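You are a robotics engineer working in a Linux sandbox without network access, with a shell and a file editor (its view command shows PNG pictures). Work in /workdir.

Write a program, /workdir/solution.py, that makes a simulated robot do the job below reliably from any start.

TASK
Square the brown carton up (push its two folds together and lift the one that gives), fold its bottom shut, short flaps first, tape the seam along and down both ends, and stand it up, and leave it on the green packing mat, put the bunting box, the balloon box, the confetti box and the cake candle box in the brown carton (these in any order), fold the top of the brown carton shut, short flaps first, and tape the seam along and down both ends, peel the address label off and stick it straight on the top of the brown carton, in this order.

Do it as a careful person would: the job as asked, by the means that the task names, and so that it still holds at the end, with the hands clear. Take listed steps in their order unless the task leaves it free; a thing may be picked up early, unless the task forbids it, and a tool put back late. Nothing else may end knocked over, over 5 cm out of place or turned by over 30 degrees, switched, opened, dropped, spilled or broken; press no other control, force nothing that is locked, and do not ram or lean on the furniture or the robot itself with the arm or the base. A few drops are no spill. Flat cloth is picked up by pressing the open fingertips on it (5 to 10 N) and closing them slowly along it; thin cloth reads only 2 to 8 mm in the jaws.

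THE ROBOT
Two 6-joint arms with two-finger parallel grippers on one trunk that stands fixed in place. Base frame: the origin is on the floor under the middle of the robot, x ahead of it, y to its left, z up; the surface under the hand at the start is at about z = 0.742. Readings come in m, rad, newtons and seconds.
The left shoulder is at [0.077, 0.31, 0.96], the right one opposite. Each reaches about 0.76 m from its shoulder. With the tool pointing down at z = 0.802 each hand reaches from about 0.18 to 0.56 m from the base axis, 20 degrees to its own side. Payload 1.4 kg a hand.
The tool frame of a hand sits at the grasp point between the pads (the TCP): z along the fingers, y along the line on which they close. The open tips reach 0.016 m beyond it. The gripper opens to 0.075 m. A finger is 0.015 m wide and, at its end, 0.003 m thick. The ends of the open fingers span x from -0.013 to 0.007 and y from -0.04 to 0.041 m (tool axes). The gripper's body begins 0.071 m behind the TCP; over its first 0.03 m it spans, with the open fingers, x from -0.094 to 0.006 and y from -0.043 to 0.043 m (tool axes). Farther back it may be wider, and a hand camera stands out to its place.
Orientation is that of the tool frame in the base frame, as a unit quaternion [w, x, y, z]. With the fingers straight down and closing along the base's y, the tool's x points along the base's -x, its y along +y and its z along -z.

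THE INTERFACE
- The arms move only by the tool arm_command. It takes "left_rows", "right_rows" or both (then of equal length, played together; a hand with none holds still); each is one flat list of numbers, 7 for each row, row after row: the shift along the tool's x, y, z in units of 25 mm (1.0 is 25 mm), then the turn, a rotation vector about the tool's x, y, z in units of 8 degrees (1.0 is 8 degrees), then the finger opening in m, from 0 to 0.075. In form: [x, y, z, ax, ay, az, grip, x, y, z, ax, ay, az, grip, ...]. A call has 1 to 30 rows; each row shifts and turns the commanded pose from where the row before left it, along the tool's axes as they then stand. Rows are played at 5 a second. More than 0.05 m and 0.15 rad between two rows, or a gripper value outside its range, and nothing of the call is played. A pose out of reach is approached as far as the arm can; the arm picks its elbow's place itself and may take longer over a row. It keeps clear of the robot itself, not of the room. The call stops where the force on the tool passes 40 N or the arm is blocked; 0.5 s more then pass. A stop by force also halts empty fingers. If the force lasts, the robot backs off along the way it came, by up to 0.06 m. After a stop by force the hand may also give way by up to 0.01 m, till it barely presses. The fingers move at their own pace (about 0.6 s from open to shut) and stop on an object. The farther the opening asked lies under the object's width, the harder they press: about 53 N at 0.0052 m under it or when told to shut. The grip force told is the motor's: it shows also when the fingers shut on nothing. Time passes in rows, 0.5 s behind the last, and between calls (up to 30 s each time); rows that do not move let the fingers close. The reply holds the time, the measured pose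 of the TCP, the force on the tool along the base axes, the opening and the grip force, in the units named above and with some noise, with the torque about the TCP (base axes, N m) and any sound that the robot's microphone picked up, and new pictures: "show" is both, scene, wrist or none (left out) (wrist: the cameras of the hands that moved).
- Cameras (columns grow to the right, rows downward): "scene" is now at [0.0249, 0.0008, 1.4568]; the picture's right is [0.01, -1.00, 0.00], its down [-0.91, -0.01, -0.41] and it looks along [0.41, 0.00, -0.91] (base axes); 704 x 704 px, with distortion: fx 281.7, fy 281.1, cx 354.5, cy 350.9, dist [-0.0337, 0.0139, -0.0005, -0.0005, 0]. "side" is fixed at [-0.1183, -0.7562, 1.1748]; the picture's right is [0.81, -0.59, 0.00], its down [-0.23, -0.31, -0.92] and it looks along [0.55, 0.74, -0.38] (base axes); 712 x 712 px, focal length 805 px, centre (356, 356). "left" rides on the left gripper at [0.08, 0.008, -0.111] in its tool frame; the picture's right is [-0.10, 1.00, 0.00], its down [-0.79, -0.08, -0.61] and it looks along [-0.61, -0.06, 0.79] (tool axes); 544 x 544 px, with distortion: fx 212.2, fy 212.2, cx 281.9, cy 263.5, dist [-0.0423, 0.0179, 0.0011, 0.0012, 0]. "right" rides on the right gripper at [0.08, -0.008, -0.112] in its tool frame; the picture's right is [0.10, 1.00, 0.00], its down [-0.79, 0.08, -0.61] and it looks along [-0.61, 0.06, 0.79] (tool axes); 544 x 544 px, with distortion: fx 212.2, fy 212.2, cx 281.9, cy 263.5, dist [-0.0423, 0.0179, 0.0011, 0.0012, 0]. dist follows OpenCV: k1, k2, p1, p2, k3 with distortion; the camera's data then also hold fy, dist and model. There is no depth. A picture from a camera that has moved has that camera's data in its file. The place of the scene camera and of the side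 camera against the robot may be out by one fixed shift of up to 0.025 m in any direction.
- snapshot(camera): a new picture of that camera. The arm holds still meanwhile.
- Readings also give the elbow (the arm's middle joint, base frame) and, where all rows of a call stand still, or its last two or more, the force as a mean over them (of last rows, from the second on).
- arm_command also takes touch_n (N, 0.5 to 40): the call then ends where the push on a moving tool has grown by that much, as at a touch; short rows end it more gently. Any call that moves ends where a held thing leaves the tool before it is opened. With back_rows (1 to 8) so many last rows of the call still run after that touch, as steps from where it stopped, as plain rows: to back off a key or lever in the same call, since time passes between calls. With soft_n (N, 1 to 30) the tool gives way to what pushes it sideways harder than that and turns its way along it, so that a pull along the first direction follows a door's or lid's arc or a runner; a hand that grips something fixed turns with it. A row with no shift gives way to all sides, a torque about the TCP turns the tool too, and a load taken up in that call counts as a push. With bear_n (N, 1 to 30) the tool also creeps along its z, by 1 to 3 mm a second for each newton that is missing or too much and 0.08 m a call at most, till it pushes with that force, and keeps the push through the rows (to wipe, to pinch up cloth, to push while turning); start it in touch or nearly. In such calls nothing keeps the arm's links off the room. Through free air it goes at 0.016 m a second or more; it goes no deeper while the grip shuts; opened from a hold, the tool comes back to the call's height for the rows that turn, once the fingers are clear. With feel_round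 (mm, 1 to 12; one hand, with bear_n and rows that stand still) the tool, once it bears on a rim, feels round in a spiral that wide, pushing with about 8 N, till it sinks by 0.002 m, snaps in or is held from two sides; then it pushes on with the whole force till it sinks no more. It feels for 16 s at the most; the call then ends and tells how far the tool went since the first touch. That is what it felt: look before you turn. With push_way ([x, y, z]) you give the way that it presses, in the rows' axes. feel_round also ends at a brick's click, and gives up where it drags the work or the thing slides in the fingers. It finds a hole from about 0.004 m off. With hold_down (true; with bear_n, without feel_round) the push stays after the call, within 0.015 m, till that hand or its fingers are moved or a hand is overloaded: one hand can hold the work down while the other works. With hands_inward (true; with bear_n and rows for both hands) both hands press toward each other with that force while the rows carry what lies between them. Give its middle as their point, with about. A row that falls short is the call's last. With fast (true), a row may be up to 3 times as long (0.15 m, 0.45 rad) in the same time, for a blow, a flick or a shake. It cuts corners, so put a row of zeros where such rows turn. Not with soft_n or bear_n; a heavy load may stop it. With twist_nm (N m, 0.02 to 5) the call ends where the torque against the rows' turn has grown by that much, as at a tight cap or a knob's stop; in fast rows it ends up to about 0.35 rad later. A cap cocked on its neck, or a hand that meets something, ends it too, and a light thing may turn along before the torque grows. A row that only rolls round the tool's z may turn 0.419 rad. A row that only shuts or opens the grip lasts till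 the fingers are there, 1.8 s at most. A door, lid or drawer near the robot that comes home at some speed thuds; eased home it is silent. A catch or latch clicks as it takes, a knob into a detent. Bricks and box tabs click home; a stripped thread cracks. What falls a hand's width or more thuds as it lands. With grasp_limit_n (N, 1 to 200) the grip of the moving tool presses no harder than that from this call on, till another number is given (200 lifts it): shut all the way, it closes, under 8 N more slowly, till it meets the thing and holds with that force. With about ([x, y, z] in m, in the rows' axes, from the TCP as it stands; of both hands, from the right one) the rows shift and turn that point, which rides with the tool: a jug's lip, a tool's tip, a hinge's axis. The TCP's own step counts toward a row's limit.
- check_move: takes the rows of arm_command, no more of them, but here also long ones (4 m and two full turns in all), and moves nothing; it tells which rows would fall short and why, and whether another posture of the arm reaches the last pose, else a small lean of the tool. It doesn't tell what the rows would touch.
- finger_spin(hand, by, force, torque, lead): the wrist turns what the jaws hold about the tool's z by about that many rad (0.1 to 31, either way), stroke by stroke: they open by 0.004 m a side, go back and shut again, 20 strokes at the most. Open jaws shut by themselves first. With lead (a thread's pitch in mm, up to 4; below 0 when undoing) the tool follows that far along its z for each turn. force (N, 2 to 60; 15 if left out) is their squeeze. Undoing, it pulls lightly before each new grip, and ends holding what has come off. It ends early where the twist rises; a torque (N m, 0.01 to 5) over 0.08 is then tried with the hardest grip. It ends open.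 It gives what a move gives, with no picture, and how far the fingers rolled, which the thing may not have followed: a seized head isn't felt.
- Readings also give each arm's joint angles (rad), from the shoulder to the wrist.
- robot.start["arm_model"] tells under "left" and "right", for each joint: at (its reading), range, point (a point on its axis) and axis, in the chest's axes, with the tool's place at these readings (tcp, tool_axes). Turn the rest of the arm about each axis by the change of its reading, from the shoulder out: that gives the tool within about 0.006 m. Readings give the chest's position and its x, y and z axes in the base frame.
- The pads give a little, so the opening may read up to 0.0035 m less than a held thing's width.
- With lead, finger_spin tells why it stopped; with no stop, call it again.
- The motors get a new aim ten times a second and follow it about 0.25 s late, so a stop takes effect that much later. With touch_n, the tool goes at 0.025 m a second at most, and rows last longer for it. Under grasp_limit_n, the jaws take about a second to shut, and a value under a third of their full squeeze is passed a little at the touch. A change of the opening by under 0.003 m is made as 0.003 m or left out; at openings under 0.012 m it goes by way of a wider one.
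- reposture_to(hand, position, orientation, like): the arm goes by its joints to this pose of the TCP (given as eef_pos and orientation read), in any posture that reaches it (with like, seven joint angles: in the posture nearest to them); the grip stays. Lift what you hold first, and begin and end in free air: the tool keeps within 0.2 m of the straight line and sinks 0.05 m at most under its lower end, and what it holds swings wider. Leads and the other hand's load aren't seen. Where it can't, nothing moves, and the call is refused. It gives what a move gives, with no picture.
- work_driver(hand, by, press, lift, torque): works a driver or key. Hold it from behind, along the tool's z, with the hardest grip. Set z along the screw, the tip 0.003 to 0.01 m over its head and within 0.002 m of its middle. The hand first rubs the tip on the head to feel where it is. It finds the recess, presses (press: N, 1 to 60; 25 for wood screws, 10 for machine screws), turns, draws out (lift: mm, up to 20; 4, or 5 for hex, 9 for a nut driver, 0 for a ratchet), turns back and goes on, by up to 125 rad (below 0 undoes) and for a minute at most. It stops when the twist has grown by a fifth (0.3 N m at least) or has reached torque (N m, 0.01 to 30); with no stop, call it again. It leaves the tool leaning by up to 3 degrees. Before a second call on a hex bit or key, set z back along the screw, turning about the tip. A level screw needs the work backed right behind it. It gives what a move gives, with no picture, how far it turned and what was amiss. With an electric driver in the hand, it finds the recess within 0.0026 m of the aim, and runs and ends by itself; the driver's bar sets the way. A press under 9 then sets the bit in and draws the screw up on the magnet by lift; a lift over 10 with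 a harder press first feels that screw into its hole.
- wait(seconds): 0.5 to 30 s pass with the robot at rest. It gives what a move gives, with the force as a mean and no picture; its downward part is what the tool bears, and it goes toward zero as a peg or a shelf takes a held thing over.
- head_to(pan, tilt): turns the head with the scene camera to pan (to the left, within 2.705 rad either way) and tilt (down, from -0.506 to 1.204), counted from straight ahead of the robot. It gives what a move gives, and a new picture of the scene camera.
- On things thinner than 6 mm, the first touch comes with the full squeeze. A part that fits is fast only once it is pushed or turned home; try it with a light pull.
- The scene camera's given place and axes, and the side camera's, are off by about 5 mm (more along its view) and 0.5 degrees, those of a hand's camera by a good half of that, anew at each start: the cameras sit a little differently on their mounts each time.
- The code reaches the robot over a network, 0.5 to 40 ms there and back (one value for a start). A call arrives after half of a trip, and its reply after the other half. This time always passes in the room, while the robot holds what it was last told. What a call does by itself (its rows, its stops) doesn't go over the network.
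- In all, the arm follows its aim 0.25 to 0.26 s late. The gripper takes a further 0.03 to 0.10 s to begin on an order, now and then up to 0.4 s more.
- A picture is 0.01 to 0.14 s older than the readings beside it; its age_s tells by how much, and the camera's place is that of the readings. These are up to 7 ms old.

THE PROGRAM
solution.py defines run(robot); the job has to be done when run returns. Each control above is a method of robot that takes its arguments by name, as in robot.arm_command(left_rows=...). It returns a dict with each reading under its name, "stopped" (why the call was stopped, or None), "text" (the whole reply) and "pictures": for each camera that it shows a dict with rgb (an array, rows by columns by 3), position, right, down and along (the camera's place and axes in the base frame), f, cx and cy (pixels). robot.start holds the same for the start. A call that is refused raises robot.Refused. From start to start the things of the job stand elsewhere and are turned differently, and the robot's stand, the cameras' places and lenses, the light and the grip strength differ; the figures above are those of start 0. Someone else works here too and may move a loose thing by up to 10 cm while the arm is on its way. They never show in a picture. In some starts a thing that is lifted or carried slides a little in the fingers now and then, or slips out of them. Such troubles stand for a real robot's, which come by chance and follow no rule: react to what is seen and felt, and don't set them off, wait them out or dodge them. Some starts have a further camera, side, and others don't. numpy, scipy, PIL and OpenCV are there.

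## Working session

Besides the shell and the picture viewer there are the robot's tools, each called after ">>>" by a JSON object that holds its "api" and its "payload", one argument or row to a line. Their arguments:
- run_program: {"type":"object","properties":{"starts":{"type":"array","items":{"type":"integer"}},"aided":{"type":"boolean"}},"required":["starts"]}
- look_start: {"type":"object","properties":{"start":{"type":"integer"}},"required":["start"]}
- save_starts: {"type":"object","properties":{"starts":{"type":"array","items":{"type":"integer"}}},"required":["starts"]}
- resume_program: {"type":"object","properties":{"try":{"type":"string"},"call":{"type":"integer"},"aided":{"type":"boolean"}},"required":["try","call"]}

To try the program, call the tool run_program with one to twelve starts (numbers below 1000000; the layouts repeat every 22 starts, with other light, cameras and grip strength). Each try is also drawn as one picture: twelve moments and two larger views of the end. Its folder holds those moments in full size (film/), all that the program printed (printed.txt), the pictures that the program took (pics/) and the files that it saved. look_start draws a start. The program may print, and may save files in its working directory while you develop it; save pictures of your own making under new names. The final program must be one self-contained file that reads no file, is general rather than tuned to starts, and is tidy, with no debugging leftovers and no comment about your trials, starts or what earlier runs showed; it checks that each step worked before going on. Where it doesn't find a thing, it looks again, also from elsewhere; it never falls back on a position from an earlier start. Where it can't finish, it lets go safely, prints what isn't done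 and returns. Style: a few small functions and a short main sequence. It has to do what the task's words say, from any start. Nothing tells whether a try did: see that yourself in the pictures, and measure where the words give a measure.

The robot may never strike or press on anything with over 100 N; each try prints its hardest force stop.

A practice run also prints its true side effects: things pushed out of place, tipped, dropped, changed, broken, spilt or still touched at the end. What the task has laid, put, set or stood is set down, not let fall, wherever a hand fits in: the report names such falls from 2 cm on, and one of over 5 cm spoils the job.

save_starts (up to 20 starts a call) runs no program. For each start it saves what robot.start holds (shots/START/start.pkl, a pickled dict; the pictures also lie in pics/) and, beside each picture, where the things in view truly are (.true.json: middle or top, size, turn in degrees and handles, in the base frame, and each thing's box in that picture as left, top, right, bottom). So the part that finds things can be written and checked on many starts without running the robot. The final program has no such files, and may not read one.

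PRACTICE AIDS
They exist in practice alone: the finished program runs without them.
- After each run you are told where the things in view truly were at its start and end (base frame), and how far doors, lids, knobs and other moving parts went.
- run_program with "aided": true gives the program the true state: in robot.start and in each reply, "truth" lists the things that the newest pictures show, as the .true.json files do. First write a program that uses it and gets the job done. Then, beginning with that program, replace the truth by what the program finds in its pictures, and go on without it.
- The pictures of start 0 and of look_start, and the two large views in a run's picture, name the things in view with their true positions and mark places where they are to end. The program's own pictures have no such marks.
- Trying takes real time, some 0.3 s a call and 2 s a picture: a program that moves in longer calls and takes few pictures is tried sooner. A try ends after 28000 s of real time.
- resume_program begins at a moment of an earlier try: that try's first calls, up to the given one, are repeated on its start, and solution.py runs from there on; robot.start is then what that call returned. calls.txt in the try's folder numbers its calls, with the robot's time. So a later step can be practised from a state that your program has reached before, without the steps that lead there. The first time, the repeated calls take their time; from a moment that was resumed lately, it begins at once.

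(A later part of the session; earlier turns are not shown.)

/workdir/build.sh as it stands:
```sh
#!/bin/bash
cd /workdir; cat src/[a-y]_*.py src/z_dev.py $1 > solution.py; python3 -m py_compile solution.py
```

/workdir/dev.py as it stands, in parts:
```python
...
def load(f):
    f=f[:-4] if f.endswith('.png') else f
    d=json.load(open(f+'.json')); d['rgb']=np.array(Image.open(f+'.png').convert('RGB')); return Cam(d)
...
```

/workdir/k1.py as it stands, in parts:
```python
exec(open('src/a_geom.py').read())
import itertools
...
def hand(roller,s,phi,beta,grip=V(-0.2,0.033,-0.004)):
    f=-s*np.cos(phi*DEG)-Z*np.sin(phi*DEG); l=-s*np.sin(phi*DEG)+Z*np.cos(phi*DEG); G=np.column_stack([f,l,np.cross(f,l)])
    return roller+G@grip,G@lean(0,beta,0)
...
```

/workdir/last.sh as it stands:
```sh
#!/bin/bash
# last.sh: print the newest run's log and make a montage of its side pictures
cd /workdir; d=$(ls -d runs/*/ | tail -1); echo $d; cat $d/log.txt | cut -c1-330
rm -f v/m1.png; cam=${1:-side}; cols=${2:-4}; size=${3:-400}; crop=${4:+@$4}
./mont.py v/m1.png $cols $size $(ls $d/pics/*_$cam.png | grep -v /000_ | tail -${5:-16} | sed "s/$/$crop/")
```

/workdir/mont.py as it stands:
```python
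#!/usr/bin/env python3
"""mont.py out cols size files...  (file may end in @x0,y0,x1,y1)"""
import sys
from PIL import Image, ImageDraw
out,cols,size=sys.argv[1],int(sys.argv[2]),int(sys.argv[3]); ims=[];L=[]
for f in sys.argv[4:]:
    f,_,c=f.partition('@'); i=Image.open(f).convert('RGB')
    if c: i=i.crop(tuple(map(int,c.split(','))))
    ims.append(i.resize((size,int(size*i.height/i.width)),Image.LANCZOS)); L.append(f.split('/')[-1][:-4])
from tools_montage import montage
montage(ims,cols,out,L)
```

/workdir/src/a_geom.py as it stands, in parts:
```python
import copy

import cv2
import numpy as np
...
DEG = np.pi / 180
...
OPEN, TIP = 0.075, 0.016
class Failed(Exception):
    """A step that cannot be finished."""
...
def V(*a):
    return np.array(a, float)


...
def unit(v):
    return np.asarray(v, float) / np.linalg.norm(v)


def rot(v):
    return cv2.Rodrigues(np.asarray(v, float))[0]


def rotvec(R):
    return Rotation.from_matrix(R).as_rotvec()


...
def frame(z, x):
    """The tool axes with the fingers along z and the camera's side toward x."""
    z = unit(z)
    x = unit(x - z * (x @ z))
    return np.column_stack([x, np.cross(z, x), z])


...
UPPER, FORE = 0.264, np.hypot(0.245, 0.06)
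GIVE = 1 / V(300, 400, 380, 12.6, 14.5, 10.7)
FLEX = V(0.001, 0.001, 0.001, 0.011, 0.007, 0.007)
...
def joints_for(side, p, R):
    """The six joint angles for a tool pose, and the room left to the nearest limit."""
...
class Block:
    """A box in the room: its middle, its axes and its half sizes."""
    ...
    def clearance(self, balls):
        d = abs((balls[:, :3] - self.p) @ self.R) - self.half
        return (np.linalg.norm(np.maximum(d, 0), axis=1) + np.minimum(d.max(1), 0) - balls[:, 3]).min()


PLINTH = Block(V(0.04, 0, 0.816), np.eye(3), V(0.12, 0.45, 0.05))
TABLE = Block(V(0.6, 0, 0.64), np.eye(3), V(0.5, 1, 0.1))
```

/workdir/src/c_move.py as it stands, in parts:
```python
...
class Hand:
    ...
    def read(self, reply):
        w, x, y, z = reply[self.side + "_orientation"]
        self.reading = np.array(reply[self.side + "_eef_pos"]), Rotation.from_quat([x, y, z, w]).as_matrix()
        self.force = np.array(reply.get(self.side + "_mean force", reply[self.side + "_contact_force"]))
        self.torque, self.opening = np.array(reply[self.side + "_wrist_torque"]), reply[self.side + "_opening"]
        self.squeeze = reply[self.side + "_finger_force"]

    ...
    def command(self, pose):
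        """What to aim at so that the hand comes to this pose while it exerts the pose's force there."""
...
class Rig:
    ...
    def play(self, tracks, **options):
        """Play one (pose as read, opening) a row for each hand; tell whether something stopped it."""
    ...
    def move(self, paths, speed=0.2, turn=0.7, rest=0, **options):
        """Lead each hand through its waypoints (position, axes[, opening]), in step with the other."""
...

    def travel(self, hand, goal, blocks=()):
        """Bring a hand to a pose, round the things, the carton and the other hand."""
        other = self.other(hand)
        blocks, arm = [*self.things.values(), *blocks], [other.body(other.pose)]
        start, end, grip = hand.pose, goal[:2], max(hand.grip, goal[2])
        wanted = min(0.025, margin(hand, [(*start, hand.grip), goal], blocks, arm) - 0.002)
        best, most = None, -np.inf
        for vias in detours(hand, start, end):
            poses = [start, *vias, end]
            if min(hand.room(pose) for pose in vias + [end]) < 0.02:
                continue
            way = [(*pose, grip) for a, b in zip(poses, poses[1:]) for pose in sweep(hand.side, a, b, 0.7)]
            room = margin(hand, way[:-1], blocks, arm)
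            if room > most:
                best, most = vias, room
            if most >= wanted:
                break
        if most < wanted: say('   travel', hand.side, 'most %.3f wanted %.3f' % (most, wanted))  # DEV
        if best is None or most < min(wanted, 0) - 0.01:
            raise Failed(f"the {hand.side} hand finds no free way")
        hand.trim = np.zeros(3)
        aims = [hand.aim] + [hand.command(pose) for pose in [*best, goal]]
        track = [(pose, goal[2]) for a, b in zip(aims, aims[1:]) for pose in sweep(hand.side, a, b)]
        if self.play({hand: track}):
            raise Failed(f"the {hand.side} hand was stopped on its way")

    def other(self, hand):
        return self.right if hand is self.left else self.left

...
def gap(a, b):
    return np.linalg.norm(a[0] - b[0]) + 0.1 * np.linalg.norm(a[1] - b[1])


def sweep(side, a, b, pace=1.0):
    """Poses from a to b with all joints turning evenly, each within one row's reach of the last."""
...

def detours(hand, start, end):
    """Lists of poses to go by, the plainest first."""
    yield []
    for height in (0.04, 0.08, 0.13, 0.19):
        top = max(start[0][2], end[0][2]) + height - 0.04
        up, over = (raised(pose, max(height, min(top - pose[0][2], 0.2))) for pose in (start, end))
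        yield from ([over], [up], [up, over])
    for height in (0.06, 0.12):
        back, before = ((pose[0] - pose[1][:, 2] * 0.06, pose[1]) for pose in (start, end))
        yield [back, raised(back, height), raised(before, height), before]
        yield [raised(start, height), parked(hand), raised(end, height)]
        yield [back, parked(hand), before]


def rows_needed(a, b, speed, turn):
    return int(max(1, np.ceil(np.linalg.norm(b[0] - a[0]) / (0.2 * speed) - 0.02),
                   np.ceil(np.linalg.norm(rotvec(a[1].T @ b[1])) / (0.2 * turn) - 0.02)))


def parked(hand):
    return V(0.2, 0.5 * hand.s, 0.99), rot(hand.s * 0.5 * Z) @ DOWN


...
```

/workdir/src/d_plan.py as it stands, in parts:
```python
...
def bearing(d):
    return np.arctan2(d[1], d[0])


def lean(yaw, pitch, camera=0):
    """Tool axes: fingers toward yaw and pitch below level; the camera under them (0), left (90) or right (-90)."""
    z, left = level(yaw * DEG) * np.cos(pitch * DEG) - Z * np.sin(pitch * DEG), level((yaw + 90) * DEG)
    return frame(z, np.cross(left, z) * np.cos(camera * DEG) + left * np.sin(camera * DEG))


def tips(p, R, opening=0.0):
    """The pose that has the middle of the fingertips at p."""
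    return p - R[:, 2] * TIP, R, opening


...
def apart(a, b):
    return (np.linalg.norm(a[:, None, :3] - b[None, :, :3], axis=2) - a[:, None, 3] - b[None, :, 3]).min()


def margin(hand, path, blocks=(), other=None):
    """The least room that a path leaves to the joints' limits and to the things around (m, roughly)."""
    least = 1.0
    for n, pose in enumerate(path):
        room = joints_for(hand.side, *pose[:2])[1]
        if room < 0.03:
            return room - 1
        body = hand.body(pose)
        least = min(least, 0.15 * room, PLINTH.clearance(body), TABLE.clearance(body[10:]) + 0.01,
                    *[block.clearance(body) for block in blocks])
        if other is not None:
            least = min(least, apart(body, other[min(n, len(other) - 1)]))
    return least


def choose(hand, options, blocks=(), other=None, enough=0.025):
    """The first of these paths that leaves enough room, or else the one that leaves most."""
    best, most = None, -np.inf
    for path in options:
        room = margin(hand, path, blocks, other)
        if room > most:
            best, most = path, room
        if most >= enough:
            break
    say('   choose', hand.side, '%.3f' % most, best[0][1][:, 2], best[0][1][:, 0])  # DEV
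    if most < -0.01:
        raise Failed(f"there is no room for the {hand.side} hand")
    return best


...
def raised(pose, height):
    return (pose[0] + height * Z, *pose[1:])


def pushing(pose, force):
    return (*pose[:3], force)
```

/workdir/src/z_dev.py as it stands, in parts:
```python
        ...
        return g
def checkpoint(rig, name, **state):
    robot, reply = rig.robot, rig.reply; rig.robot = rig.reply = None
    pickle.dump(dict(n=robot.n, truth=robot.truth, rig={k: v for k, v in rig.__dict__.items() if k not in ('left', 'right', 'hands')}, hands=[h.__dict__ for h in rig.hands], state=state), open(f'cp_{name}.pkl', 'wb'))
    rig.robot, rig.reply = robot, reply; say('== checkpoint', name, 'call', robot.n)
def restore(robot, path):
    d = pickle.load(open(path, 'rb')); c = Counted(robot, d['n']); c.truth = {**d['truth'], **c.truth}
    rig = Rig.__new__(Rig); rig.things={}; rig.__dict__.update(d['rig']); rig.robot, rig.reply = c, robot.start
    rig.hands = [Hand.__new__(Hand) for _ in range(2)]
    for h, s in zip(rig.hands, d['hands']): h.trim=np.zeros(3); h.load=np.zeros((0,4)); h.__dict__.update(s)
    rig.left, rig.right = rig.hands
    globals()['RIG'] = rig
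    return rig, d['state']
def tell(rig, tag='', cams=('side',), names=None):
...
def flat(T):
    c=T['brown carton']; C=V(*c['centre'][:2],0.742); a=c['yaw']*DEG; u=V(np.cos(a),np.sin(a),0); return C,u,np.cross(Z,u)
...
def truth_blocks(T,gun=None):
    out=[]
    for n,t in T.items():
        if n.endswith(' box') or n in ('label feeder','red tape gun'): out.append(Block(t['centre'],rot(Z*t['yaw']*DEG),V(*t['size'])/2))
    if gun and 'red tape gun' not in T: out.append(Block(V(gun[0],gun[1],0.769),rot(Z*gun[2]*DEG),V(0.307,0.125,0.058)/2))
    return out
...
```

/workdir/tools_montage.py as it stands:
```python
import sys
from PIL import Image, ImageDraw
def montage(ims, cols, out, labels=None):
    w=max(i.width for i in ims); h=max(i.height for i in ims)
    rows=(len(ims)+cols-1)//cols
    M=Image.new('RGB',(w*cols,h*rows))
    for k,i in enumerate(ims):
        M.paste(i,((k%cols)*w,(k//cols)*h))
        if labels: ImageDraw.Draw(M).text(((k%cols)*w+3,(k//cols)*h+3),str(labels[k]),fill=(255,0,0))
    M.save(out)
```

```bash
cd /workdir && cat e9.py e10.py | cut -c1-250; cat runs/027_start18/log.txt | cut -c1-200 | head -40; ls runs/027_start18/pics runs/026_start18/pics | head -50 | tr '\n' ' '
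```

```text
def experiment(robot):
    rig=fresh(robot); L,R=rig.hands
    rig.swing({h:(V(0.16,0.56*h.s,1.0),rot(h.s*0.9*Z)@DOWN) for h in rig.hands})
    r=rig.call('snapshot',camera='scene'); shots=[r['pictures']['scene']]
    r=rig.call('head_to',pan=0.0,tilt=0.95); shots.append(r['pictures']['scene'])
    pickle.dump(dict(truth=rig.robot.truth,shots=shots),open('survey.pkl','wb'))
def gunpose(roller,s,phi,K,grip):
    f=-s*np.cos(phi*DEG)-Z*np.sin(phi*DEG); l=-s*np.sin(phi*DEG)+Z*np.cos(phi*DEG); G=np.column_stack([f,l,np.cross(f,l)])
    return roller+G@grip,G@K
def experiment(robot):
    rig,st=restore(robot,'/workdir/runs/023_start18/cp_gun.pkl'); L,R=rig.hands; T=rig.robot.truth
    K=lean(0,71,0); grip=V(-0.217,0.033,-0.004); s=V(np.cos(112*DEG),np.sin(112*DEG),0); P=V(0.39,-0.04,0.752+0.012)
    g=lambda r,ph:gunpose(r,s,ph,K,grip); ph=16
    for r in (P+0.08*Z,P-0.02*Z,P+0.1*Y-0.02*Z): chk(R,g(r,ph))
    rig.swing({R:g(P+0.08*Z,ph)})
    def show(tag):
        rig.call('snapshot',camera='side'); t=rig.robot.now.get('red tape gun',{}); say(rig.robot.n,tag,R.pose[0],R.force,R.torque,t.get('centre'),t.get('yaw'),t.get('tilt'),[n for n in rig.robot.now if 'carton' not in n and 'box' not in n and 'gun' 
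    for dz in (0.015,):
        rig.move({R:[g(P-dz*Z,ph)]},speed=0.05,rest=2); show('press %.2f'%dz)
    for d in (0.03,0.08):
        rig.move({R:[g(P-dz*Z+d*Y,ph)]},speed=0.05,rest=2); show('drag %.2f'%d)
    rig.move({R:[g(P+0.08*Z+0.08*Y,ph)]},speed=0.05,rest=2); show('lift'); rig.call('snapshot',camera='scene')
   chk  left room 0.87 plinth 0.095 table 0.039
37 press 0.01 [ 0.484 -0.033  0.944] [-0.67 -0.23  1.91] [-0.08 -0.3  -0.09] [0.549, -0.018, 0.901] 19.0 91 []
39 press 0.03 [ 0.483 -0.032  0.932] [-1.21 -0.44  4.56] [ 0.07 -0.75 -0.07] [0.551, -0.015, 0.896] 21.0 91 []
41 press 0.05 [ 0.483 -0.033  0.916] [-1.22 -0.26  7.38] [ 0.22 -1.12 -0.08] [0.552, -0.012, 0.888] 22.0 92 []
43 drag 0.02 [ 0.464 -0.039  0.912] [1.17 0.4  5.39] [ 0.36 -1.24  0.04] [0.534, -0.017, 0.886] 22.0 91 []
45 drag 0.06 [ 0.427 -0.05   0.912] [1.34 0.58 4.89] [ 0.33 -1.27  0.02] [0.497, -0.029, 0.885] 22.0 91 []
47 drag 0.12 [ 0.371 -0.067  0.912] [1.53 0.35 4.74] [ 0.35 -1.28  0.01] [0.441, -0.046, 0.885] 22.0 91 []
== checkpoint laid call 47
49 lift [ 0.369 -0.067  0.981] [-0.29  0.19 -5.01] [-0.01  0.32  0.  ] [0.429, -0.057, 0.93] 16.0 89 []
51 slack [ 0.417 -0.053  1.001] [-1.73 -0.25 -4.08] [-0.05  0.31  0.  ] [0.479, -0.045, 0.95] 15.0 89 []
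runs/026_start18/pics: 045_right.json 045_right.png 049_side.json 049_side.png 050_left.json 050_left.png 052_side.json 052_side.png 053_left.json 053_left.png 055_side.json 055_side.png 056_left.json 056_left.png 059_side.json 059_side.png 060_left.json 060_left.png 062_side.json 062_side.png 063_left.json 063_left.png 065_side.json 065_side.png 066_left.json 066_left.png 069_side.json 069_side.png 070_left.json 070_left.png 072_side.json 072_side.png 073_left.json 073_left.png  runs/027_start18/pics: 045_right.json 045_right.png 050_side.json 050_side.png 052_side.json 052_side.png 055_side.json 055_side.png 057_side.json 057_side.png 059_side.json 059_side.png 062_side.json 
```

```bash
cd /workdir && ls runs/022_start18/pics runs/023_start18/pics runs/024_start18/pics | tr '\n' ' ' | sed 's/[0-9a-z_]*.json //g' | cut -c1-1500; echo; ./mont.py v/m1.png 3 480 runs/026_start18/pics/050_left.png runs/026_start18/pics/066_left.png runs/026_start18/pics/070_left.png runs/026_start18/pics/049_side.png runs/026_start18/pics/065_side.png runs/026_start18/pics/069_side.png
```

```text
runs/022_start18/pics: 126_side.png 129_side.png 130_left.png 133_side.png 134_left.png 136_side.png 137_left.png 139_side.png 140_left.png 142_side.png 143_left.png 145_side.png 146_left.png 149_side.png 150_left.png 152_side.png 153_left.png 155_side.png 156_left.png 158_side.png 159_left.png 161_side.png 162_left.png 165_side.png 166_left.png  runs/023_start18/pics: 039_right.png 042_right.png 044_side.png 045_scene.png 046_right.png 048_left.png 052_side.png 053_scene.png 054_right.png 056_left.png  runs/024_start18/pics: 044_right.png 046_side.png 047_scene.png 049_left.png 052_left.png 056_side.png 057_scene.png 059_left.png 062_left.png 
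```

View /workdir/v/m1.png

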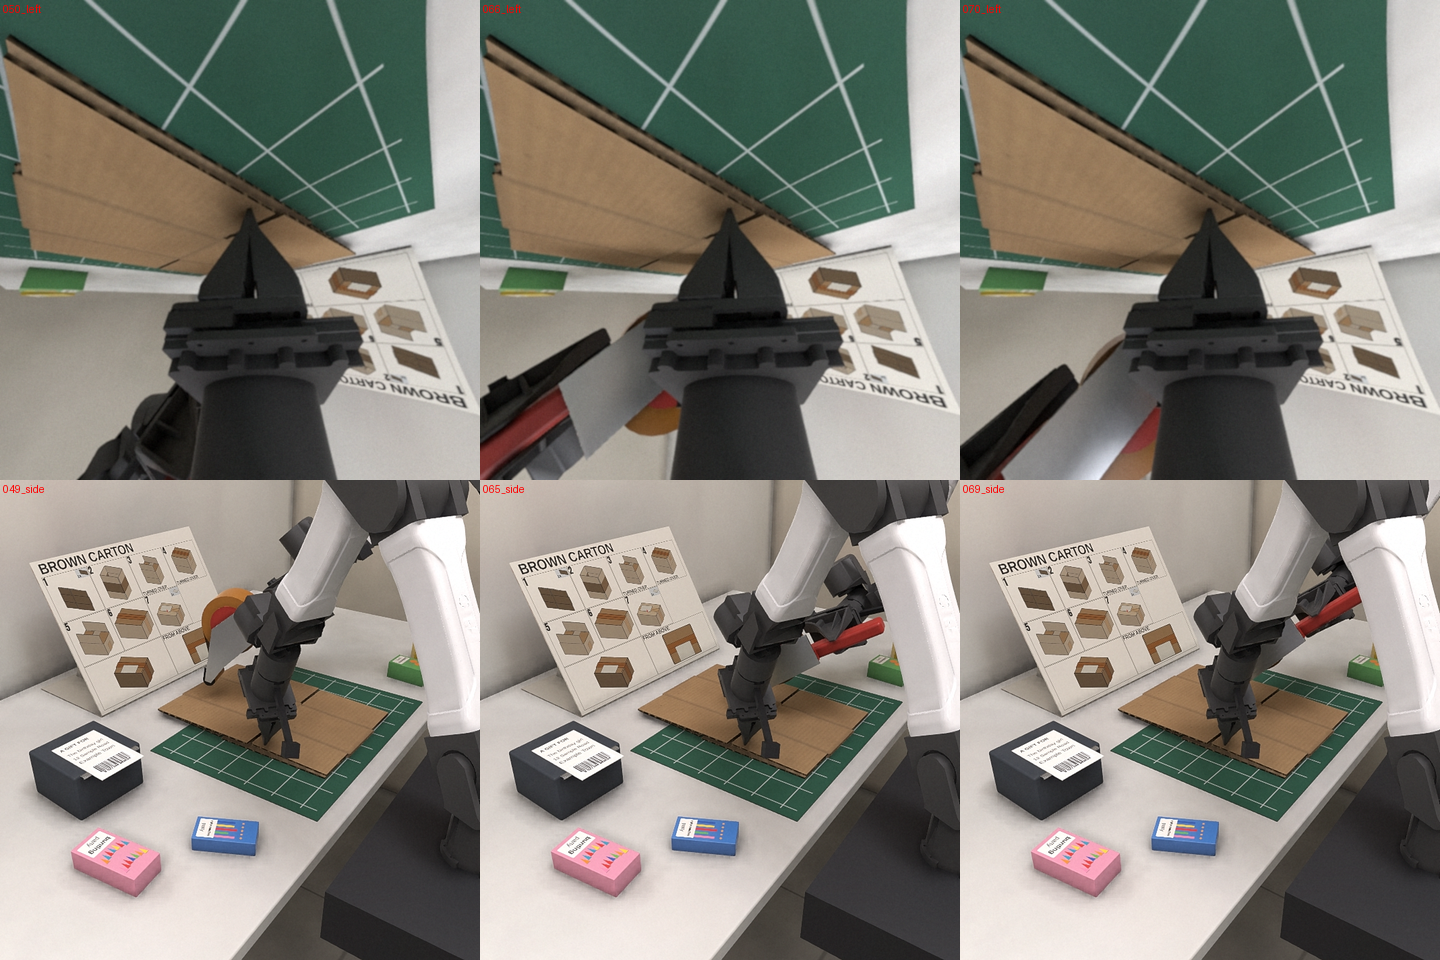

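```bash
cd /workdir && ./mont.py v/m1.png 3 500 runs/024_start18/pics/049_left.png runs/024_start18/pics/052_left.png runs/024_start18/pics/059_left.png runs/024_start18/pics/062_left.png runs/023_start18/pics/042_right.png runs/023_start18/pics/056_left.png
```

```text
(no output)
```

View /workdir/v/m1.png

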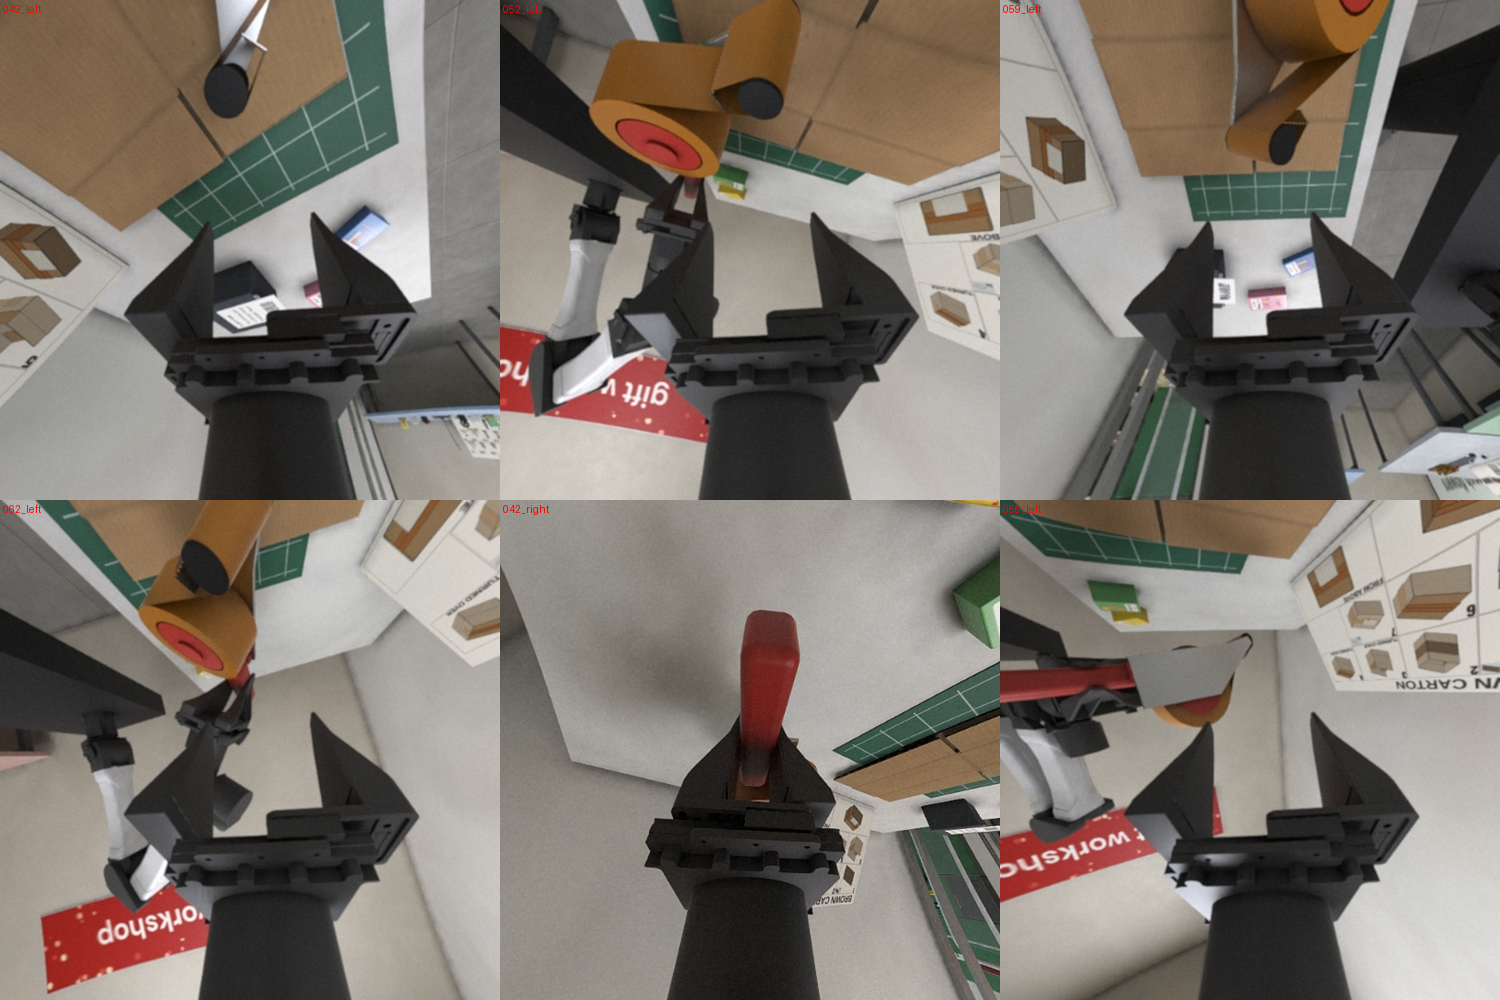

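```bash
cd /workdir && cat > e16.py <<'E'
HALF=V(0.1085,0.0505,0.0785)
def squeezes(hand,poses,force,tilts=(30,20,40),spots=((0,0),)):
    "paths of a hand that presses on its end wall while the carton goes through poses"
    for b,c in spots:
      for tilt in tilts:
        for turn in range(0,360,15):
            for side in (1,-1):
                inward=X*hand.s*(1 if poses[0][1][1,0]<0 else -1); d=rot(X*turn*DEG)@Y
                K=frame(inward*np.cos(tilt*DEG)+d*np.sin(tilt*DEG),d*side)
                at=V(0,b,c)-inward*(HALF[0]+0.007*np.sin(tilt*DEG))
                path=[pushing(tips(p+R@at,R@K,OPEN),R@inward*force+0.5*Z) for p,R in poses]
                yield path
def carry(rig,A,B,angle,force=6,height=0.905):
    L,R=rig.hands; n=int(abs(angle)/22.5)
    rest=rotvec(B[1]@(rot(Y*angle*DEG)@A[1]).T)
    poses=[A]+[(V(*(A[0]+(B[0]-A[0])*t)[:2],height),rot(rest*t)@rot(Y*angle*DEG*t)@A[1]) for t in np.linspace(0,1,n+1)]+[B]
    blocks=list(rig.things.values())
    paths={h:choose(h,squeezes(h,poses,force),blocks) for h in rig.hands}
    off=lambda p,d:(p[0]-unit((p[3]-0.5*Z))*d,p[1],OPEN)
    K=[Block(A[0],A[1],(0.109,0.127,0.085))]
    for h in rig.hands: rig.travel(h,off(paths[h][0],0.03),K)
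    rig.move({h:[p[0][:3],p[0]] for h,p in paths.items()},speed=0.05,rest=1); tell(rig,'squeezed')
    m=len(poses)//2
    rig.move({h:p[1:m+1] for h,p in paths.items()},speed=0.08,turn=0.4); tell(rig,'half')
    rig.move({h:p[m+1:] for h,p in paths.items()},speed=0.08,turn=0.4,rest=1); tell(rig,'down')
    rig.move({h:[p[-1][:3],off(p[-1],0.03)] for h,p in paths.items()},speed=0.05); tell(rig,'free',('side','scene'))
def experiment(robot):
    rig,st=restore(robot,'/workdir/runs/034_start7/cp_a125.pkl'); L,R=rig.hands; T=rig.robot.truth
    rig.things=dict(enumerate(truth_blocks(T,(0.57,-0.32,14))))
    C,u,v=flat(T)
    P=lambda a,b,c:C+a*u+b*v+c*Z; yaw=bearing(v)/DEG
    RR=frame(-Z*np.cos(0.7)-u*np.sin(0.7),-v)
    arc=lambda a,s=0,r=0.135:pushing(tips(P(s+0.105+r*np.cos(a)+0.006*np.sin(a),-0.0,0.0035+r*np.sin(a)-0.006*np.cos(a)),RR,0),(2+(a>2))*(Z*np.cos(a)-u*np.sin(a)))
    RL=lean(yaw-5,38,90); pin=lambda s:tips(P(s-0.02,-0.095,0.004),RL,0)
    rig.move({L:[pushing(pin(0),-9*Z)],R:[arc(100*DEG)]},speed=0.08)
    rig.move({L:[pushing(pin(s),-9*Z+6*u) for s in (0,0.1)],R:[arc(100*DEG,s) for s in (0,0.1)]},speed=0.06,rest=1); tell(rig,'shifted')
    rig.move({L:[pushing(pin(0.1),-12*Z+2*u)],R:[arc(b*DEG,0.1) for b in np.linspace(100,148,7)]},speed=0.08,rest=1); tell(rig,'over')
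    rig.move({R:[arc(b*DEG,0.1)[:3] for b in np.linspace(148,78,7)]+[tips(P(0.26,0,0.2),RR,0)],L:[pin(0.1)]},speed=0.08,rest=1); tell(rig,'released')
    rig.move({L:[pin(0.1),raised(pin(0.1),0.01),(pin(0.1)[0]-RL[:,2]*0.06,RL,0)]},speed=0.08); tell(rig,'out',('side','scene'))
    checkpoint(rig,'square')
    C,u,v=flat(T)
    if DRY: C=C-0.1*Y
    A=(C+0.0785*Z,np.column_stack([u,v,Z])); B=(V(0.47,0.03,0.8685),np.column_stack([-Y,-Z,X]))
    carry(rig,A,B,90)
    checkpoint(rig,'bottomup')
E
./build.sh e16.py && time ./dry.py 7 | tail -12
```

```text
Traceback (most recent call last):
  File "solution.py", line 641, in run
    try: experiment(robot)
  File "solution.py", line 726, in experiment
    checkpoint(rig,'square')
    ~~~~~~~~~~^^^^^^^^^^^^^^
  File "solution.py", line 619, in checkpoint
    pickle.dump(dict(n=robot.n, truth=robot.truth, rig={k: v for k, v in rig.__dict__.items() if k not in ('left', 'right', 'hands')}, hands=[h.__dict__ for h in rig.hands], state=state), open(f'cp_{name}.pkl', 'wb'))
    ~~~~~~~~~~~^^^^^^^^^^^^^^^^^^^^^^^^^^^^^^^^^^^^^^^^^^^^^^^^^^^^^^^^^^^^^^^^^^^^^^^^^^^^^^^^^^^^^^^^^^^^^^^^^^^^^^^^^^^^^^^^^^^^^^^^^^^^^^^^^^^^^^^^^^^^^^^^^^^^^^^^^^^^^^^^^^^^^^^^^^^^^^^^^^^^^^^^^^^^^^^^^^^^^^^^^^
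_pickle.PicklingError: Can't pickle <class 'Block'>: attribute lookup Block on builtins failed


real	0m0.665s
user	0m0.653s
sys	0m0.096s
```

```bash
cd /workdir && python3 - <<'E'
s=open('src/z_dev.py').read()
s=s.replace("def checkpoint(rig, name","""class Packer(pickle.Pickler):
    def persistent_id(s,o):
        return (type(o).__name__,o.__dict__) if globals().get(type(o).__name__) is type(o) and hasattr(o,'__dict__') else None
class Unpacker(pickle.Unpickler):
    def persistent_load(s,k):
        o=globals()[k[0]].__new__(globals()[k[0]]); o.__dict__.update(k[1]); return o
def checkpoint(rig, name""")
s=s.replace("    pickle.dump(dict(n=robot.n,","    f=open(f'cp_{name}.pkl', 'wb'); Packer(f,4).dump(dict(n=robot.n,").replace("state=state), open(f'cp_{name}.pkl', 'wb'))","state=state)); f.close()")
s=s.replace("d = pickle.load(open(path, 'rb'));","d = Unpacker(open(path, 'rb')).load();")
open('src/z_dev.py','w').write(s)
E
./build.sh e16.py && time ./dry.py 7 | tail -12
```

```text
  File "solution.py", line 647, in run
    try: experiment(robot)
  File "solution.py", line 736, in experiment
    carry(rig,A,B,90)
    ~~~~~^^^^^^^^^^^^
  File "solution.py", line 713, in carry
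    for h in rig.hands: rig.travel(h,off(paths[h][0],0.03),K)
  File "solution.py", line 428, in travel
    raise Failed(f"the {hand.side} hand finds no free way")
Failed: the left hand finds no free way


real	0m1.216s
user	0m1.363s
sys	0m0.052s
```

```bash
cd /workdir && head -8 /tmp/dry/log.txt | cut -c1-200; grep -a 'choose\|travel' /tmp/dry/log.txt
```

```text
[90] shifted L [0.351 0.027 0.74 ] [-0.  0.  0.] R [ 0.473 -0.06   0.893] [-1. -0. -0.] 
[92] over L [0.343 0.046 0.731] [-0.  0.  0.] R [0.468 0.03  0.831] [-1. -0. -0.] 
[94] released L [0.361 0.049 0.756] [-0.  0.  0.] R [ 0.477 -0.137  0.954] [-1. -0. -0.] 
[97] out L [0.313 0.05  0.793] [-0.  0.  0.] R [ 0.477 -0.137  0.954] [-1. -0. -0.] 
== checkpoint square call 97
   choose left 0.014 [ 0.528 -0.84  -0.129] [-0.809 -0.543  0.224]
   choose right 0.027 [ 0.247  0.954 -0.171] [ 0.831 -0.299 -0.47 ]
   travel left most -0.018 wanted 0.003
   choose left 0.014 [ 0.528 -0.84  -0.129] [-0.809 -0.543  0.224]
   choose right 0.027 [ 0.247  0.954 -0.171] [ 0.831 -0.299 -0.47 ]
   travel left most -0.018 wanted 0.003
    for h in rig.hands: rig.travel(h,off(paths[h][0],0.03),K)
  File "solution.py", line 428, in travel
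```

```bash
cd /workdir && python3 - <<'E'
s=open('src/c_move.py').read()
old=s[s.index("    def travel("):s.index("    def other(")]
new='''    def travel(self, hand, goal, blocks=()):
        """Bring a hand to a pose, round the things, these blocks and the other hand."""
        other = self.other(hand)
        vias = route(hand, goal, [*self.things.values(), *blocks], other.body(other.pose))
        hand.trim = np.zeros(3)
        aims = [hand.aim] + [hand.command(pose) for pose in [*vias, goal]]
        track = [(pose, goal[2]) for a, b in zip(aims, aims[1:]) for pose in sweep(hand.side, a, b)]
        if self.play({hand: track}):
            raise Failed(f"the {hand.side} hand was stopped on its way")

'''
s=s.replace(old,new)
old=s[s.index("def detours("):s.index("def rows_needed(")]
s=s.replace(old,"")
open('src/c_move.py','w').write(s)
s=open('src/d_plan.py').read()
old=s[s.index("def margin("):s.index("def choose(")]
new='''def room_at(hand, pose, blocks, other=None):
    """The room that a pose leaves to the joints' limits and to the things around (m, roughly)."""
    room = joints_for(hand.side, *pose[:2])[1]
    if room < 0.03:
        return room - 1
    body = hand.body(pose)
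    return min(0.15 * room, PLINTH.clearance(body), TABLE.clearance(body[10:]) + 0.01,
               1.0 if other is None else apart(body, other), *[block.clearance(body) for block in blocks])


def margin(hand, path, blocks=(), other=None, floor=-1.0):
    least = 1.0
    for n, pose in enumerate(path):
        least = min(least, room_at(hand, pose, blocks, None if other is None else other[min(n, len(other) - 1)]))
        if least < floor:
            break
    return least


def route(hand, goal, blocks, other):
    """The poses by which to swing to the goal so that the way is short and keeps clear."""
    nodes, grip = [hand.pose, goal[:2]], goal[2]
    for p, R in nodes[:2]:
        back, out = -0.05 * R[:, 2], 0.08 * hand.s * Y
        nodes += [(p + step, R) for step in (0.05 * Z, 0.12 * Z, 0.2 * Z, back, back + 0.08 * Z, out + 0.08 * Z, out + 0.16 * Z)]
    nodes += [parked(hand), (V(0.33, 0.3 * hand.s, 1.06), lean(0, 55)), (V(0.3, 0.45 * hand.s, 0.98), lean(0, 55))]
    nodes = nodes[:2] + [node for node in nodes[2:] if hand.room(node) > 0.05]
    ends = min(room_at(hand, (*nodes[0], hand.grip), blocks, other), room_at(hand, goal, blocks, other), 0.003)
    queue, done = [(0.0, 0, (0,), True)], set()
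    while queue:
        cost, last, way, checked = heapq.heappop(queue)
        if last in done:
            continue
        if not checked:
            rooms = np.array([room_at(hand, (*pose, grip), blocks, other) for pose in sweep(hand.side, nodes[way[-2]], nodes[last], 0.6)])
            if rooms.min() > ends - 0.006:
                heapq.heappush(queue, (cost + (np.maximum(0, 0.03 - rooms) ** 2).sum() * 4000, last, way, True))
        elif last == 1:
            return [nodes[n] for n in way[1:-1]]
        else:
            done.add(last)
            for n in set(range(len(nodes))) - done:
                heapq.heappush(queue, (cost + 0.3 + 5 * gap(nodes[last], nodes[n]), n, way + (n,), False))
    raise Failed(f"the {hand.side} hand finds no free way")


'''
s=s.replace(old,new).replace("room = margin(hand, path, blocks, other)\n","room = margin(hand, path, blocks, other, most)\n")
open('src/d_plan.py','w').write(s)
s=open('src/a_geom.py').read()
s=s.replace("import copy\n","import copy\nimport heapq\n").replace("V(300, 400, 380, 12.6, 14.5, 10.7)","V(340, 380, 300, 13.8, 14.2, 10.8)")
open('src/a_geom.py','w').write(s)
E
./build.sh e16.py && time ./dry.py 7 | tail -12
```

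```text
== checkpoint square call 97
   choose left 0.014 [ 0.528 -0.84  -0.129] [-0.809 -0.543  0.224]
   choose right 0.027 [ 0.247  0.954 -0.171] [ 0.831 -0.299 -0.47 ]
== checkpoint bottomup call 109

real	0m3.108s
user	0m3.143s
sys	0m0.040s
```

>>> {"api": "resume_program", "payload": {
  "try": "034_start7",
  "call": 87,
  "aided": true
}}

```text
start 7: the program ran to its end; ended at 155 s after 22 calls; force stops 0; side effects: post carton left top is still touched; picture: runs/035_start7/film.png
truly, at the start (base frame, m): brown carton middle [0.454, 0.11, 0.744], turned -88.0 degrees; green packing mat top [0.435, 0.05, 0.742], turned -90.0 degrees; bunting box middle [0.458, 0.515, 0.755], turned 44.0 degrees; brown carton inside top [0.41, 0.109, 0.82], turned -88.0 degrees; balloon box middle [0.323, -0.36, 0.758], turned -169.0 degrees; confetti box middle [0.325, -0.263, 0.757], turned -109.0 degrees; cake candle box middle [0.379, 0.318, 0.751], turned 25.0 degrees; address label middle [0.562, 0.345, 0.816], turned -98.0 degrees; brown carton back bottom flap middle [0.37, -0.042, 0.753], turned to 0.0 degrees (shut 90.0, open 0.0); brown carton left bottom flap middle [0.369, 0.138, 0.75], turned to 0.0 degrees (shut 90.0, open 0.0); brown carton right bottom flap middle [0.374, -0.072, 0.746], turned to -0.0 degrees (shut 90.0, open 0.0); brown carton front bottom flap middle [0.366, 0.107, 0.744], turned to 0.0 degrees (shut 90.0, open 0.0); brown carton left wall middle [0.454, 0.14, 0.75], turned to 2.0 degrees (shut 90.0, open 0.0); brown carton back wall middle [0.459, -0.04, 0.753], turned to 178.0 degrees (shut 90.0, open 0.0); brown carton left top flap middle [0.539, 0.142, 0.75], turned to 0.0 degrees (shut 90.0, open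 0.0); label feeder middle [0.588, 0.341, 0.777], turned -98.0 degrees
truly, at the end (base frame, m): brown carton middle [0.434, 0.103, 0.748], turned -84.0 degrees; green packing mat top [0.435, 0.05, 0.742], turned -90.0 degrees; bunting box middle [0.458, 0.515, 0.755], turned 44.0 degrees; brown carton inside top [0.396, 0.1, 0.828], turned -84.0 degrees; balloon box middle [0.323, -0.36, 0.758], turned -169.0 degrees; confetti box middle [0.325, -0.263, 0.757], turned -109.0 degrees; cake candle box middle [0.379, 0.318, 0.751], turned 25.0 degrees; address label middle [0.562, 0.345, 0.816], turned -98.0 degrees; brown carton left wall middle [0.431, 0.184, 0.82], turned to 68.8 degrees (shut 90.0, open 0.0); brown carton left top flap middle [0.515, 0.192, 0.813], turned to 0.6 degrees (shut 90.0, open 0.0); brown carton right wall middle [0.454, -0.029, 0.819], turned to 68.8 degrees (shut 90.0, open 0.0); brown carton back wall middle [0.451, 0.051, 0.891], turned to 111.2 degrees (shut 90.0, open 0.0); brown carton back top flap middle [0.539, 0.061, 0.883], turned to 1.6 degrees (shut 90.0, open 0.0); brown carton right top flap middle [0.538, -0.019, 0.812], turned to 0.2 degrees (shut 90.0, open 0.0); brown carton right bottom flap middle [0.37, -0.041, 0.825], turned to -5.2 degrees (shut 90.0, open 0.0); brown carton left bottom flap middle [0.347, 0.174, 0.827], turned to 0.0 degrees (shut 90.0, open 0.0)
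truly, parts that move: brown carton back bottom flap turns from 90 (shut) to 0 (open) degrees: 0 at the start, -31.4 to 0 on the way, -31.3 at the end; brown carton left bottom flap turns from 90 (shut) to 0 (open) degrees: 0 at the start, 0 to 0 on the way, 0 at the end; brown carton right bottom flap turns from 90 (shut) to 0 (open) degrees: -0 at the start, -18.1 to -0 on the way, -5.2 at the end; brown carton front bottom flap turns from 90 (shut) to 0 (open) degrees: 0 at the start, 0 to 0 on the way, 0 at the end; brown carton left wall turns from 90 (shut) to 0 (open) degrees: 2 at the start, 2 to 112.5 on the way, 68.8 at the end; brown carton back wall turns from 90 (shut) to 0 (open) degrees: 178 at the start, 56.8 to 178 on the way, 111.2 at the end; brown carton left top flap turns from 90 (shut) to 0 (open) degrees: 0 at the start, 0 to 1.7 on the way, 0.6 at the end; brown carton right wall turns from 90 (shut) to 0 (open) degrees: 90 at the start, 31.5 to 123.2 on the way, 68.8 at the end
```

```bash
cd /workdir && ./last.sh side 4 350 60,60,660,600 8
```

```text
runs/035_start7/
[90] shifted L [0.361 0.033 0.755] [-0.  4.  8.] R [ 0.473 -0.061  0.894] [ 2.  1. -1.] C [0.464, 0.131, 0.744] y-87.0 t0 bB=-31 bT=-1 lwall=61 rB=-2 rwall=61
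[92] over L [0.361 0.037 0.754] [-0. -0. 13.] R [0.465 0.064 0.886] [-2.  6. 21.] C [0.464, 0.131, 0.744] y-87.0 t0 bB=-31 bT=-1 lwall=112 rB=-18 rwall=112
[94] released L [0.362 0.046 0.757] [-0.  1.  1.] R [ 0.476 -0.137  0.953] [ 0.  0. -2.] C [0.464, 0.131, 0.744] y-87.0 t0 bB=-31 lwall=64 rB=-5 rwall=64
[97] out L [0.314 0.049 0.794] [ 0. -0. -0.] R [ 0.476 -0.137  0.953] [ 0. -0. -0.] C [0.464, 0.131, 0.744] y-87.0 t0 bB=-31 bT=-1 lwall=64 rB=-5 rwall=64
== checkpoint square call 97
   choose left 0.011 [ 0.66  -0.732 -0.166] [-0.705 -0.681  0.198]
   choose right 0.040 [ 0.247  0.954 -0.171] [ 0.831 -0.299 -0.47 ]
[102] squeezed L [0.445 0.253 0.825] [-2.  5. -0.] R [0.465 0.008 0.833] [ 0. -5.  1.] C [0.464, 0.133, 0.744] y-87.0 t0 lT=1 lwall=89 rB=-5 rwall=89
[104] half L [0.453 0.198 0.924] [-1. -0.  0.] R [ 0.466 -0.037  0.92 ] [-1. -1. -0.] C [0.434, 0.107, 0.766] y-83.0 t12 bT=-1 lT=1 lwall=68 rB=-5 rwall=68
[106] down L [0.475 0.147 0.894] [1. 1. 4.] R [ 0.474 -0.089  0.89 ] [-1. -5.  6.] C [0.434, 0.103, 0.745] y-84.0 t1 bT=2 lT=2 lwall=58 rB=-5 rwall=58
[109] free L [0.48  0.177 0.9  ] [ 0. -4.  8.] R [ 0.473 -0.125  0.877] [ 0. -0.  0.] C [0.434, 0.103, 0.748] y-84.0 t5 bT=2 lT=1 lwall=69 rB=-5 rwall=69
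== checkpoint bottomup call 109
```

View /workdir/v/m1.png

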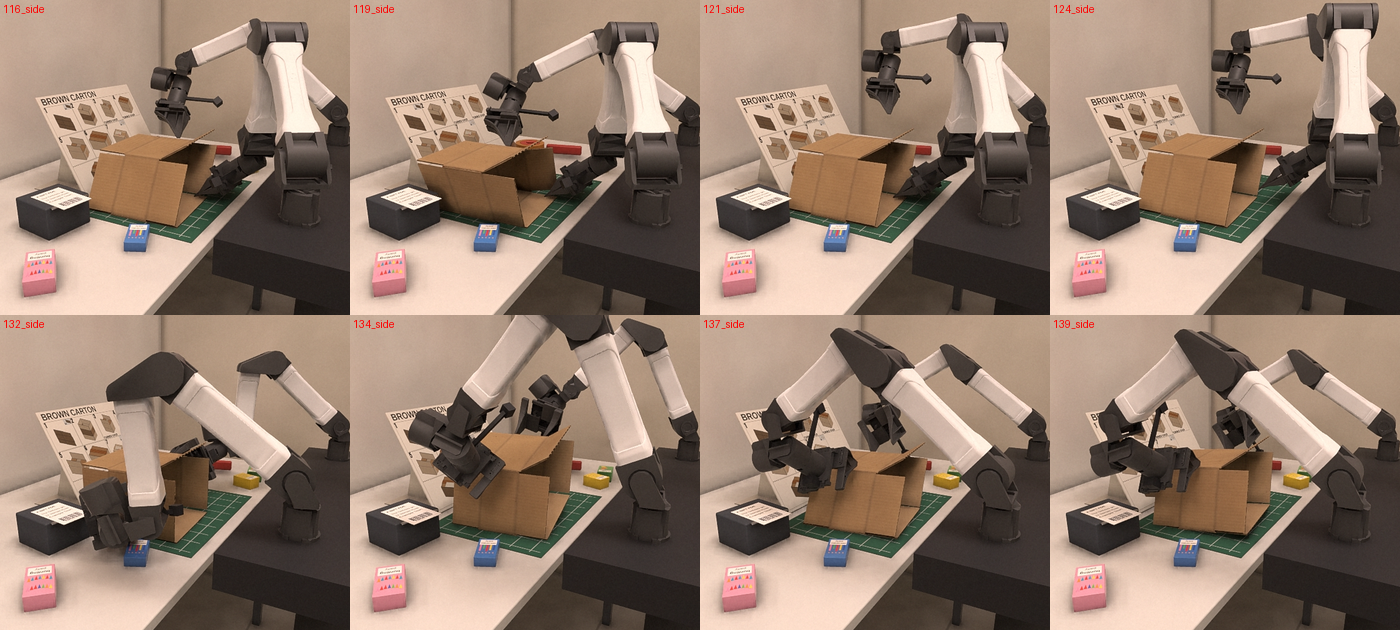

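```bash
cd /workdir && cat lay.py | head -20; python3 - <<'E'
import json,glob,numpy as np
for s in range(22):
    T={}
    for f in glob.glob(f'shots/{s}/pics/*.true.json'):
        d=json.load(open(f))
        for t in (d if isinstance(d,list) else d['things']): T[t['name']]=t
    m=np.array(T['green packing mat']['top'][:2]); c=T['brown carton']; a=np.radians(c['yaw']); mid=np.array(c['centre'][:2])+0.075*np.array([np.cos(a),np.sin(a)])-m
    out=f"{s:2d} mat {m[0]:.3f} {m[1]:5.2f} mid {mid[0]*100:3.0f} {mid[1]*100:3.0f} yaw {c['yaw']:4.0f} |"
    for n in ('cake candle box','bunting box','label feeder','balloon box','confetti box'):
        t=T.get(n)
        if not t: out+=' '+n[:3]+' ?'; continue
        p=np.array(t['centre'][:2])-m; out+=f" {n[:3]} {p[0]*100:3.0f} {p[1]*100:3.0f} {t['yaw']:4.0f}"
    print(out)
E
```

```text
import json,numpy as np,sys
from PIL import Image,ImageDraw
def truth0(i):
    T={}
    for c in ['scene','right','left','side']:
        for t in json.load(open(f'/workdir/shots/{i}/pics/000_{c}.true.json'))['things']: T[t['name']]=t
    return T
if __name__=='__main__':
    W,H=330,200; S=260; im=Image.new('RGB',(W*5,H*5),'white'); d=ImageDraw.Draw(im)
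    for i in range(22):
        T=truth0(i); ox,oy=(i%5)*W+W/2,(i//5)*H+H+0.12*S
        px=lambda p:(ox-p[1]*S,oy-p[0]*S)
        def rect(c,a,sx,sy,col,off=0,fill=None):
            u=np.array([np.cos(np.radians(a)),np.sin(np.radians(a))]); v=np.array([-u[1],u[0]]); c=np.array(c[:2])+off*u
            d.polygon([px(c+u*sx/2*a+v*sy/2*b) for a,b in((1,1),(1,-1),(-1,-1),(-1,1))],outline=col,fill=fill)
        m=T['green packing mat']['top']; rect(m,0,.32,.44,'green'); d.line([px((0.16,-.45)),px((0.16,.45))],fill='black'); d.line([px((m[0]-0.2,-.6)),px((m[0]-.2,.6))],fill='grey')
        c=T['brown carton']; rect(c['centre'],c['yaw'],.36,.253,'brown',0.075); rect(c['centre'],c['yaw'],.15,.1,'brown',-0.03)
        for n,col in(('bunting box','magenta'),('balloon box','lime'),('confetti box','gold'),('cake candle box','blue'),('label feeder','black'),('address label','grey')):
            if n in T: t=T[n]; rect(t['centre'],t['yaw'],t['size'][0],t['size'][1],col,fill=col if 'box' in n else None)
        if 'red tape gun' in T: t=T['red tape gun']; rect(t['centre'],t['yaw'],t['size'][0],t['size'][1],'red')
 0 mat 0.435 -0.05 mid   2  -7 yaw  -65 | cak  -4  25  -85 bun  -5  45  133 lab ? bal -14 -25  137 con -11 -37   43
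 1 mat 0.485  0.00 mid   2  -2 yaw  -58 | cak  -5  30  -22 bun -14  44  -11 lab ? bal -10 -30   75 con  -8 -41  112
 2 mat 0.485  0.00 mid   1  -3 yaw -110 | cak   5  31   71 bun -10  28  -79 lab ? bal -14 -30  180 con -14 -44  169
 3 mat 0.435  0.10 mid   5  -8 yaw  -63 | cak   2  42  -14 bun  -1  26 -153 lab  15  31  -77 bal  -8 -32  168 con -10 -47 -120
 4 mat 0.585  0.10 mid  -6   0 yaw  -97 | cak   2  26  -72 bun  -3  38   19 lab ? bal -11 -31   -8 con  -8 -43  167
 5 mat 0.435  0.00 mid   5  -4 yaw  -68 | cak  20  14  -88 bun  -9  33  148 lab ? bal -12 -25 -169 con  -9 -38  -53
 6 mat 0.485 -0.05 mid  -7  -8 yaw  -82 | cak  -3  28   33 bun  -4  40 -131 lab ? bal  -6 -33  -89 con  -8 -46   64
 7 mat 0.435  0.05 mid   2  -1 yaw  -88 | cak  -6  27   25 bun   2  46   44 lab  15  29  -98 bal -11 -41 -169 con -11 -31 -109
 8 mat 0.535  0.05 mid  -1  -1 yaw -100 | cak -10  24 -171 bun  -8  37 -176 lab ? bal  -9 -29   26 con  -9 -43  -59
 9 mat 0.535 -0.05 mid  -4  -5 yaw -100 | cak -14  32   84 bun   1  30  103 lab ? bal -12 -29   93 con -15 -42   26
10 mat 0.535 -0.05 mid  -1   1 yaw  -82 | cak  -3  28 -103 bun  -8  40   47 lab ? bal  -7 -26  100 con -10 -40  -80
11 mat 0.535  0.05 mid  -7  -1 yaw  -99 | cak  -2  33   56 bun   2  47  -88 lab ? bal -11 -26  173 con -12 -44 -158
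12 mat 0.485  0.10 mid   3  -4 yaw -104 | cak -12  37  -39 bun   1  38    9 lab ? bal -11 -26  -94 con -13 -37    5
13 mat 0.485  0.10 mid   7  -9 yaw  -54 | cak  -5  27  138 bun -15  28 -166 lab   9  31  -91 bal -11 -29 -129 con -11 -47 -128
14 mat 0.485  0.05 mid  -3  -6 yaw  -99 | cak   8  38 -167 bun  -9  36 -124 lab ? bal -10 -30  121 con -10 -40  -24
15 mat 0.485  0.05 mid  -1   0 yaw -122 | cak   2  28 -150 bun -10  30  -53 lab ? bal  -9 -27 -117 con  -8 -39  170
16 mat 0.485 -0.10 mid  -2  -8 yaw  -97 | cak  -1  23   28 bun  -7  42    7 lab ? bal  -7 -29  -73 con  -5 -38  177
17 mat 0.485  0.10 mid   6   1 yaw  -90 | cak -11  26  -85 bun  -6  35   89 lab ? bal -12 -27 -145 con  -9 -38   14
18 mat 0.435  0.00 mid   5  -1 yaw   -1 | cak  -8  33  117 bun   1  45   96 lab ? bal -10 -31   85 con -10 -42  -65
19 mat 0.435 -0.05 mid   5  -2 yaw  -46 | cak -12  37 -127 bun  -2  30  160 lab  17  34 -109 bal -12 -25   32 con  -9 -43   10
20 mat 0.485  0.00 mid   0  -4 yaw -100 | cak -14  30  -82 bun  -3  40  149 lab ? bal -16 -27   11 con -11 -39 -134
21 mat 0.485  0.05 mid  -2   1 yaw  -69 | cak   4  36 -172 bun  -6  32 -150 lab ? bal  -9 -30    7 con -10 -44   83
```

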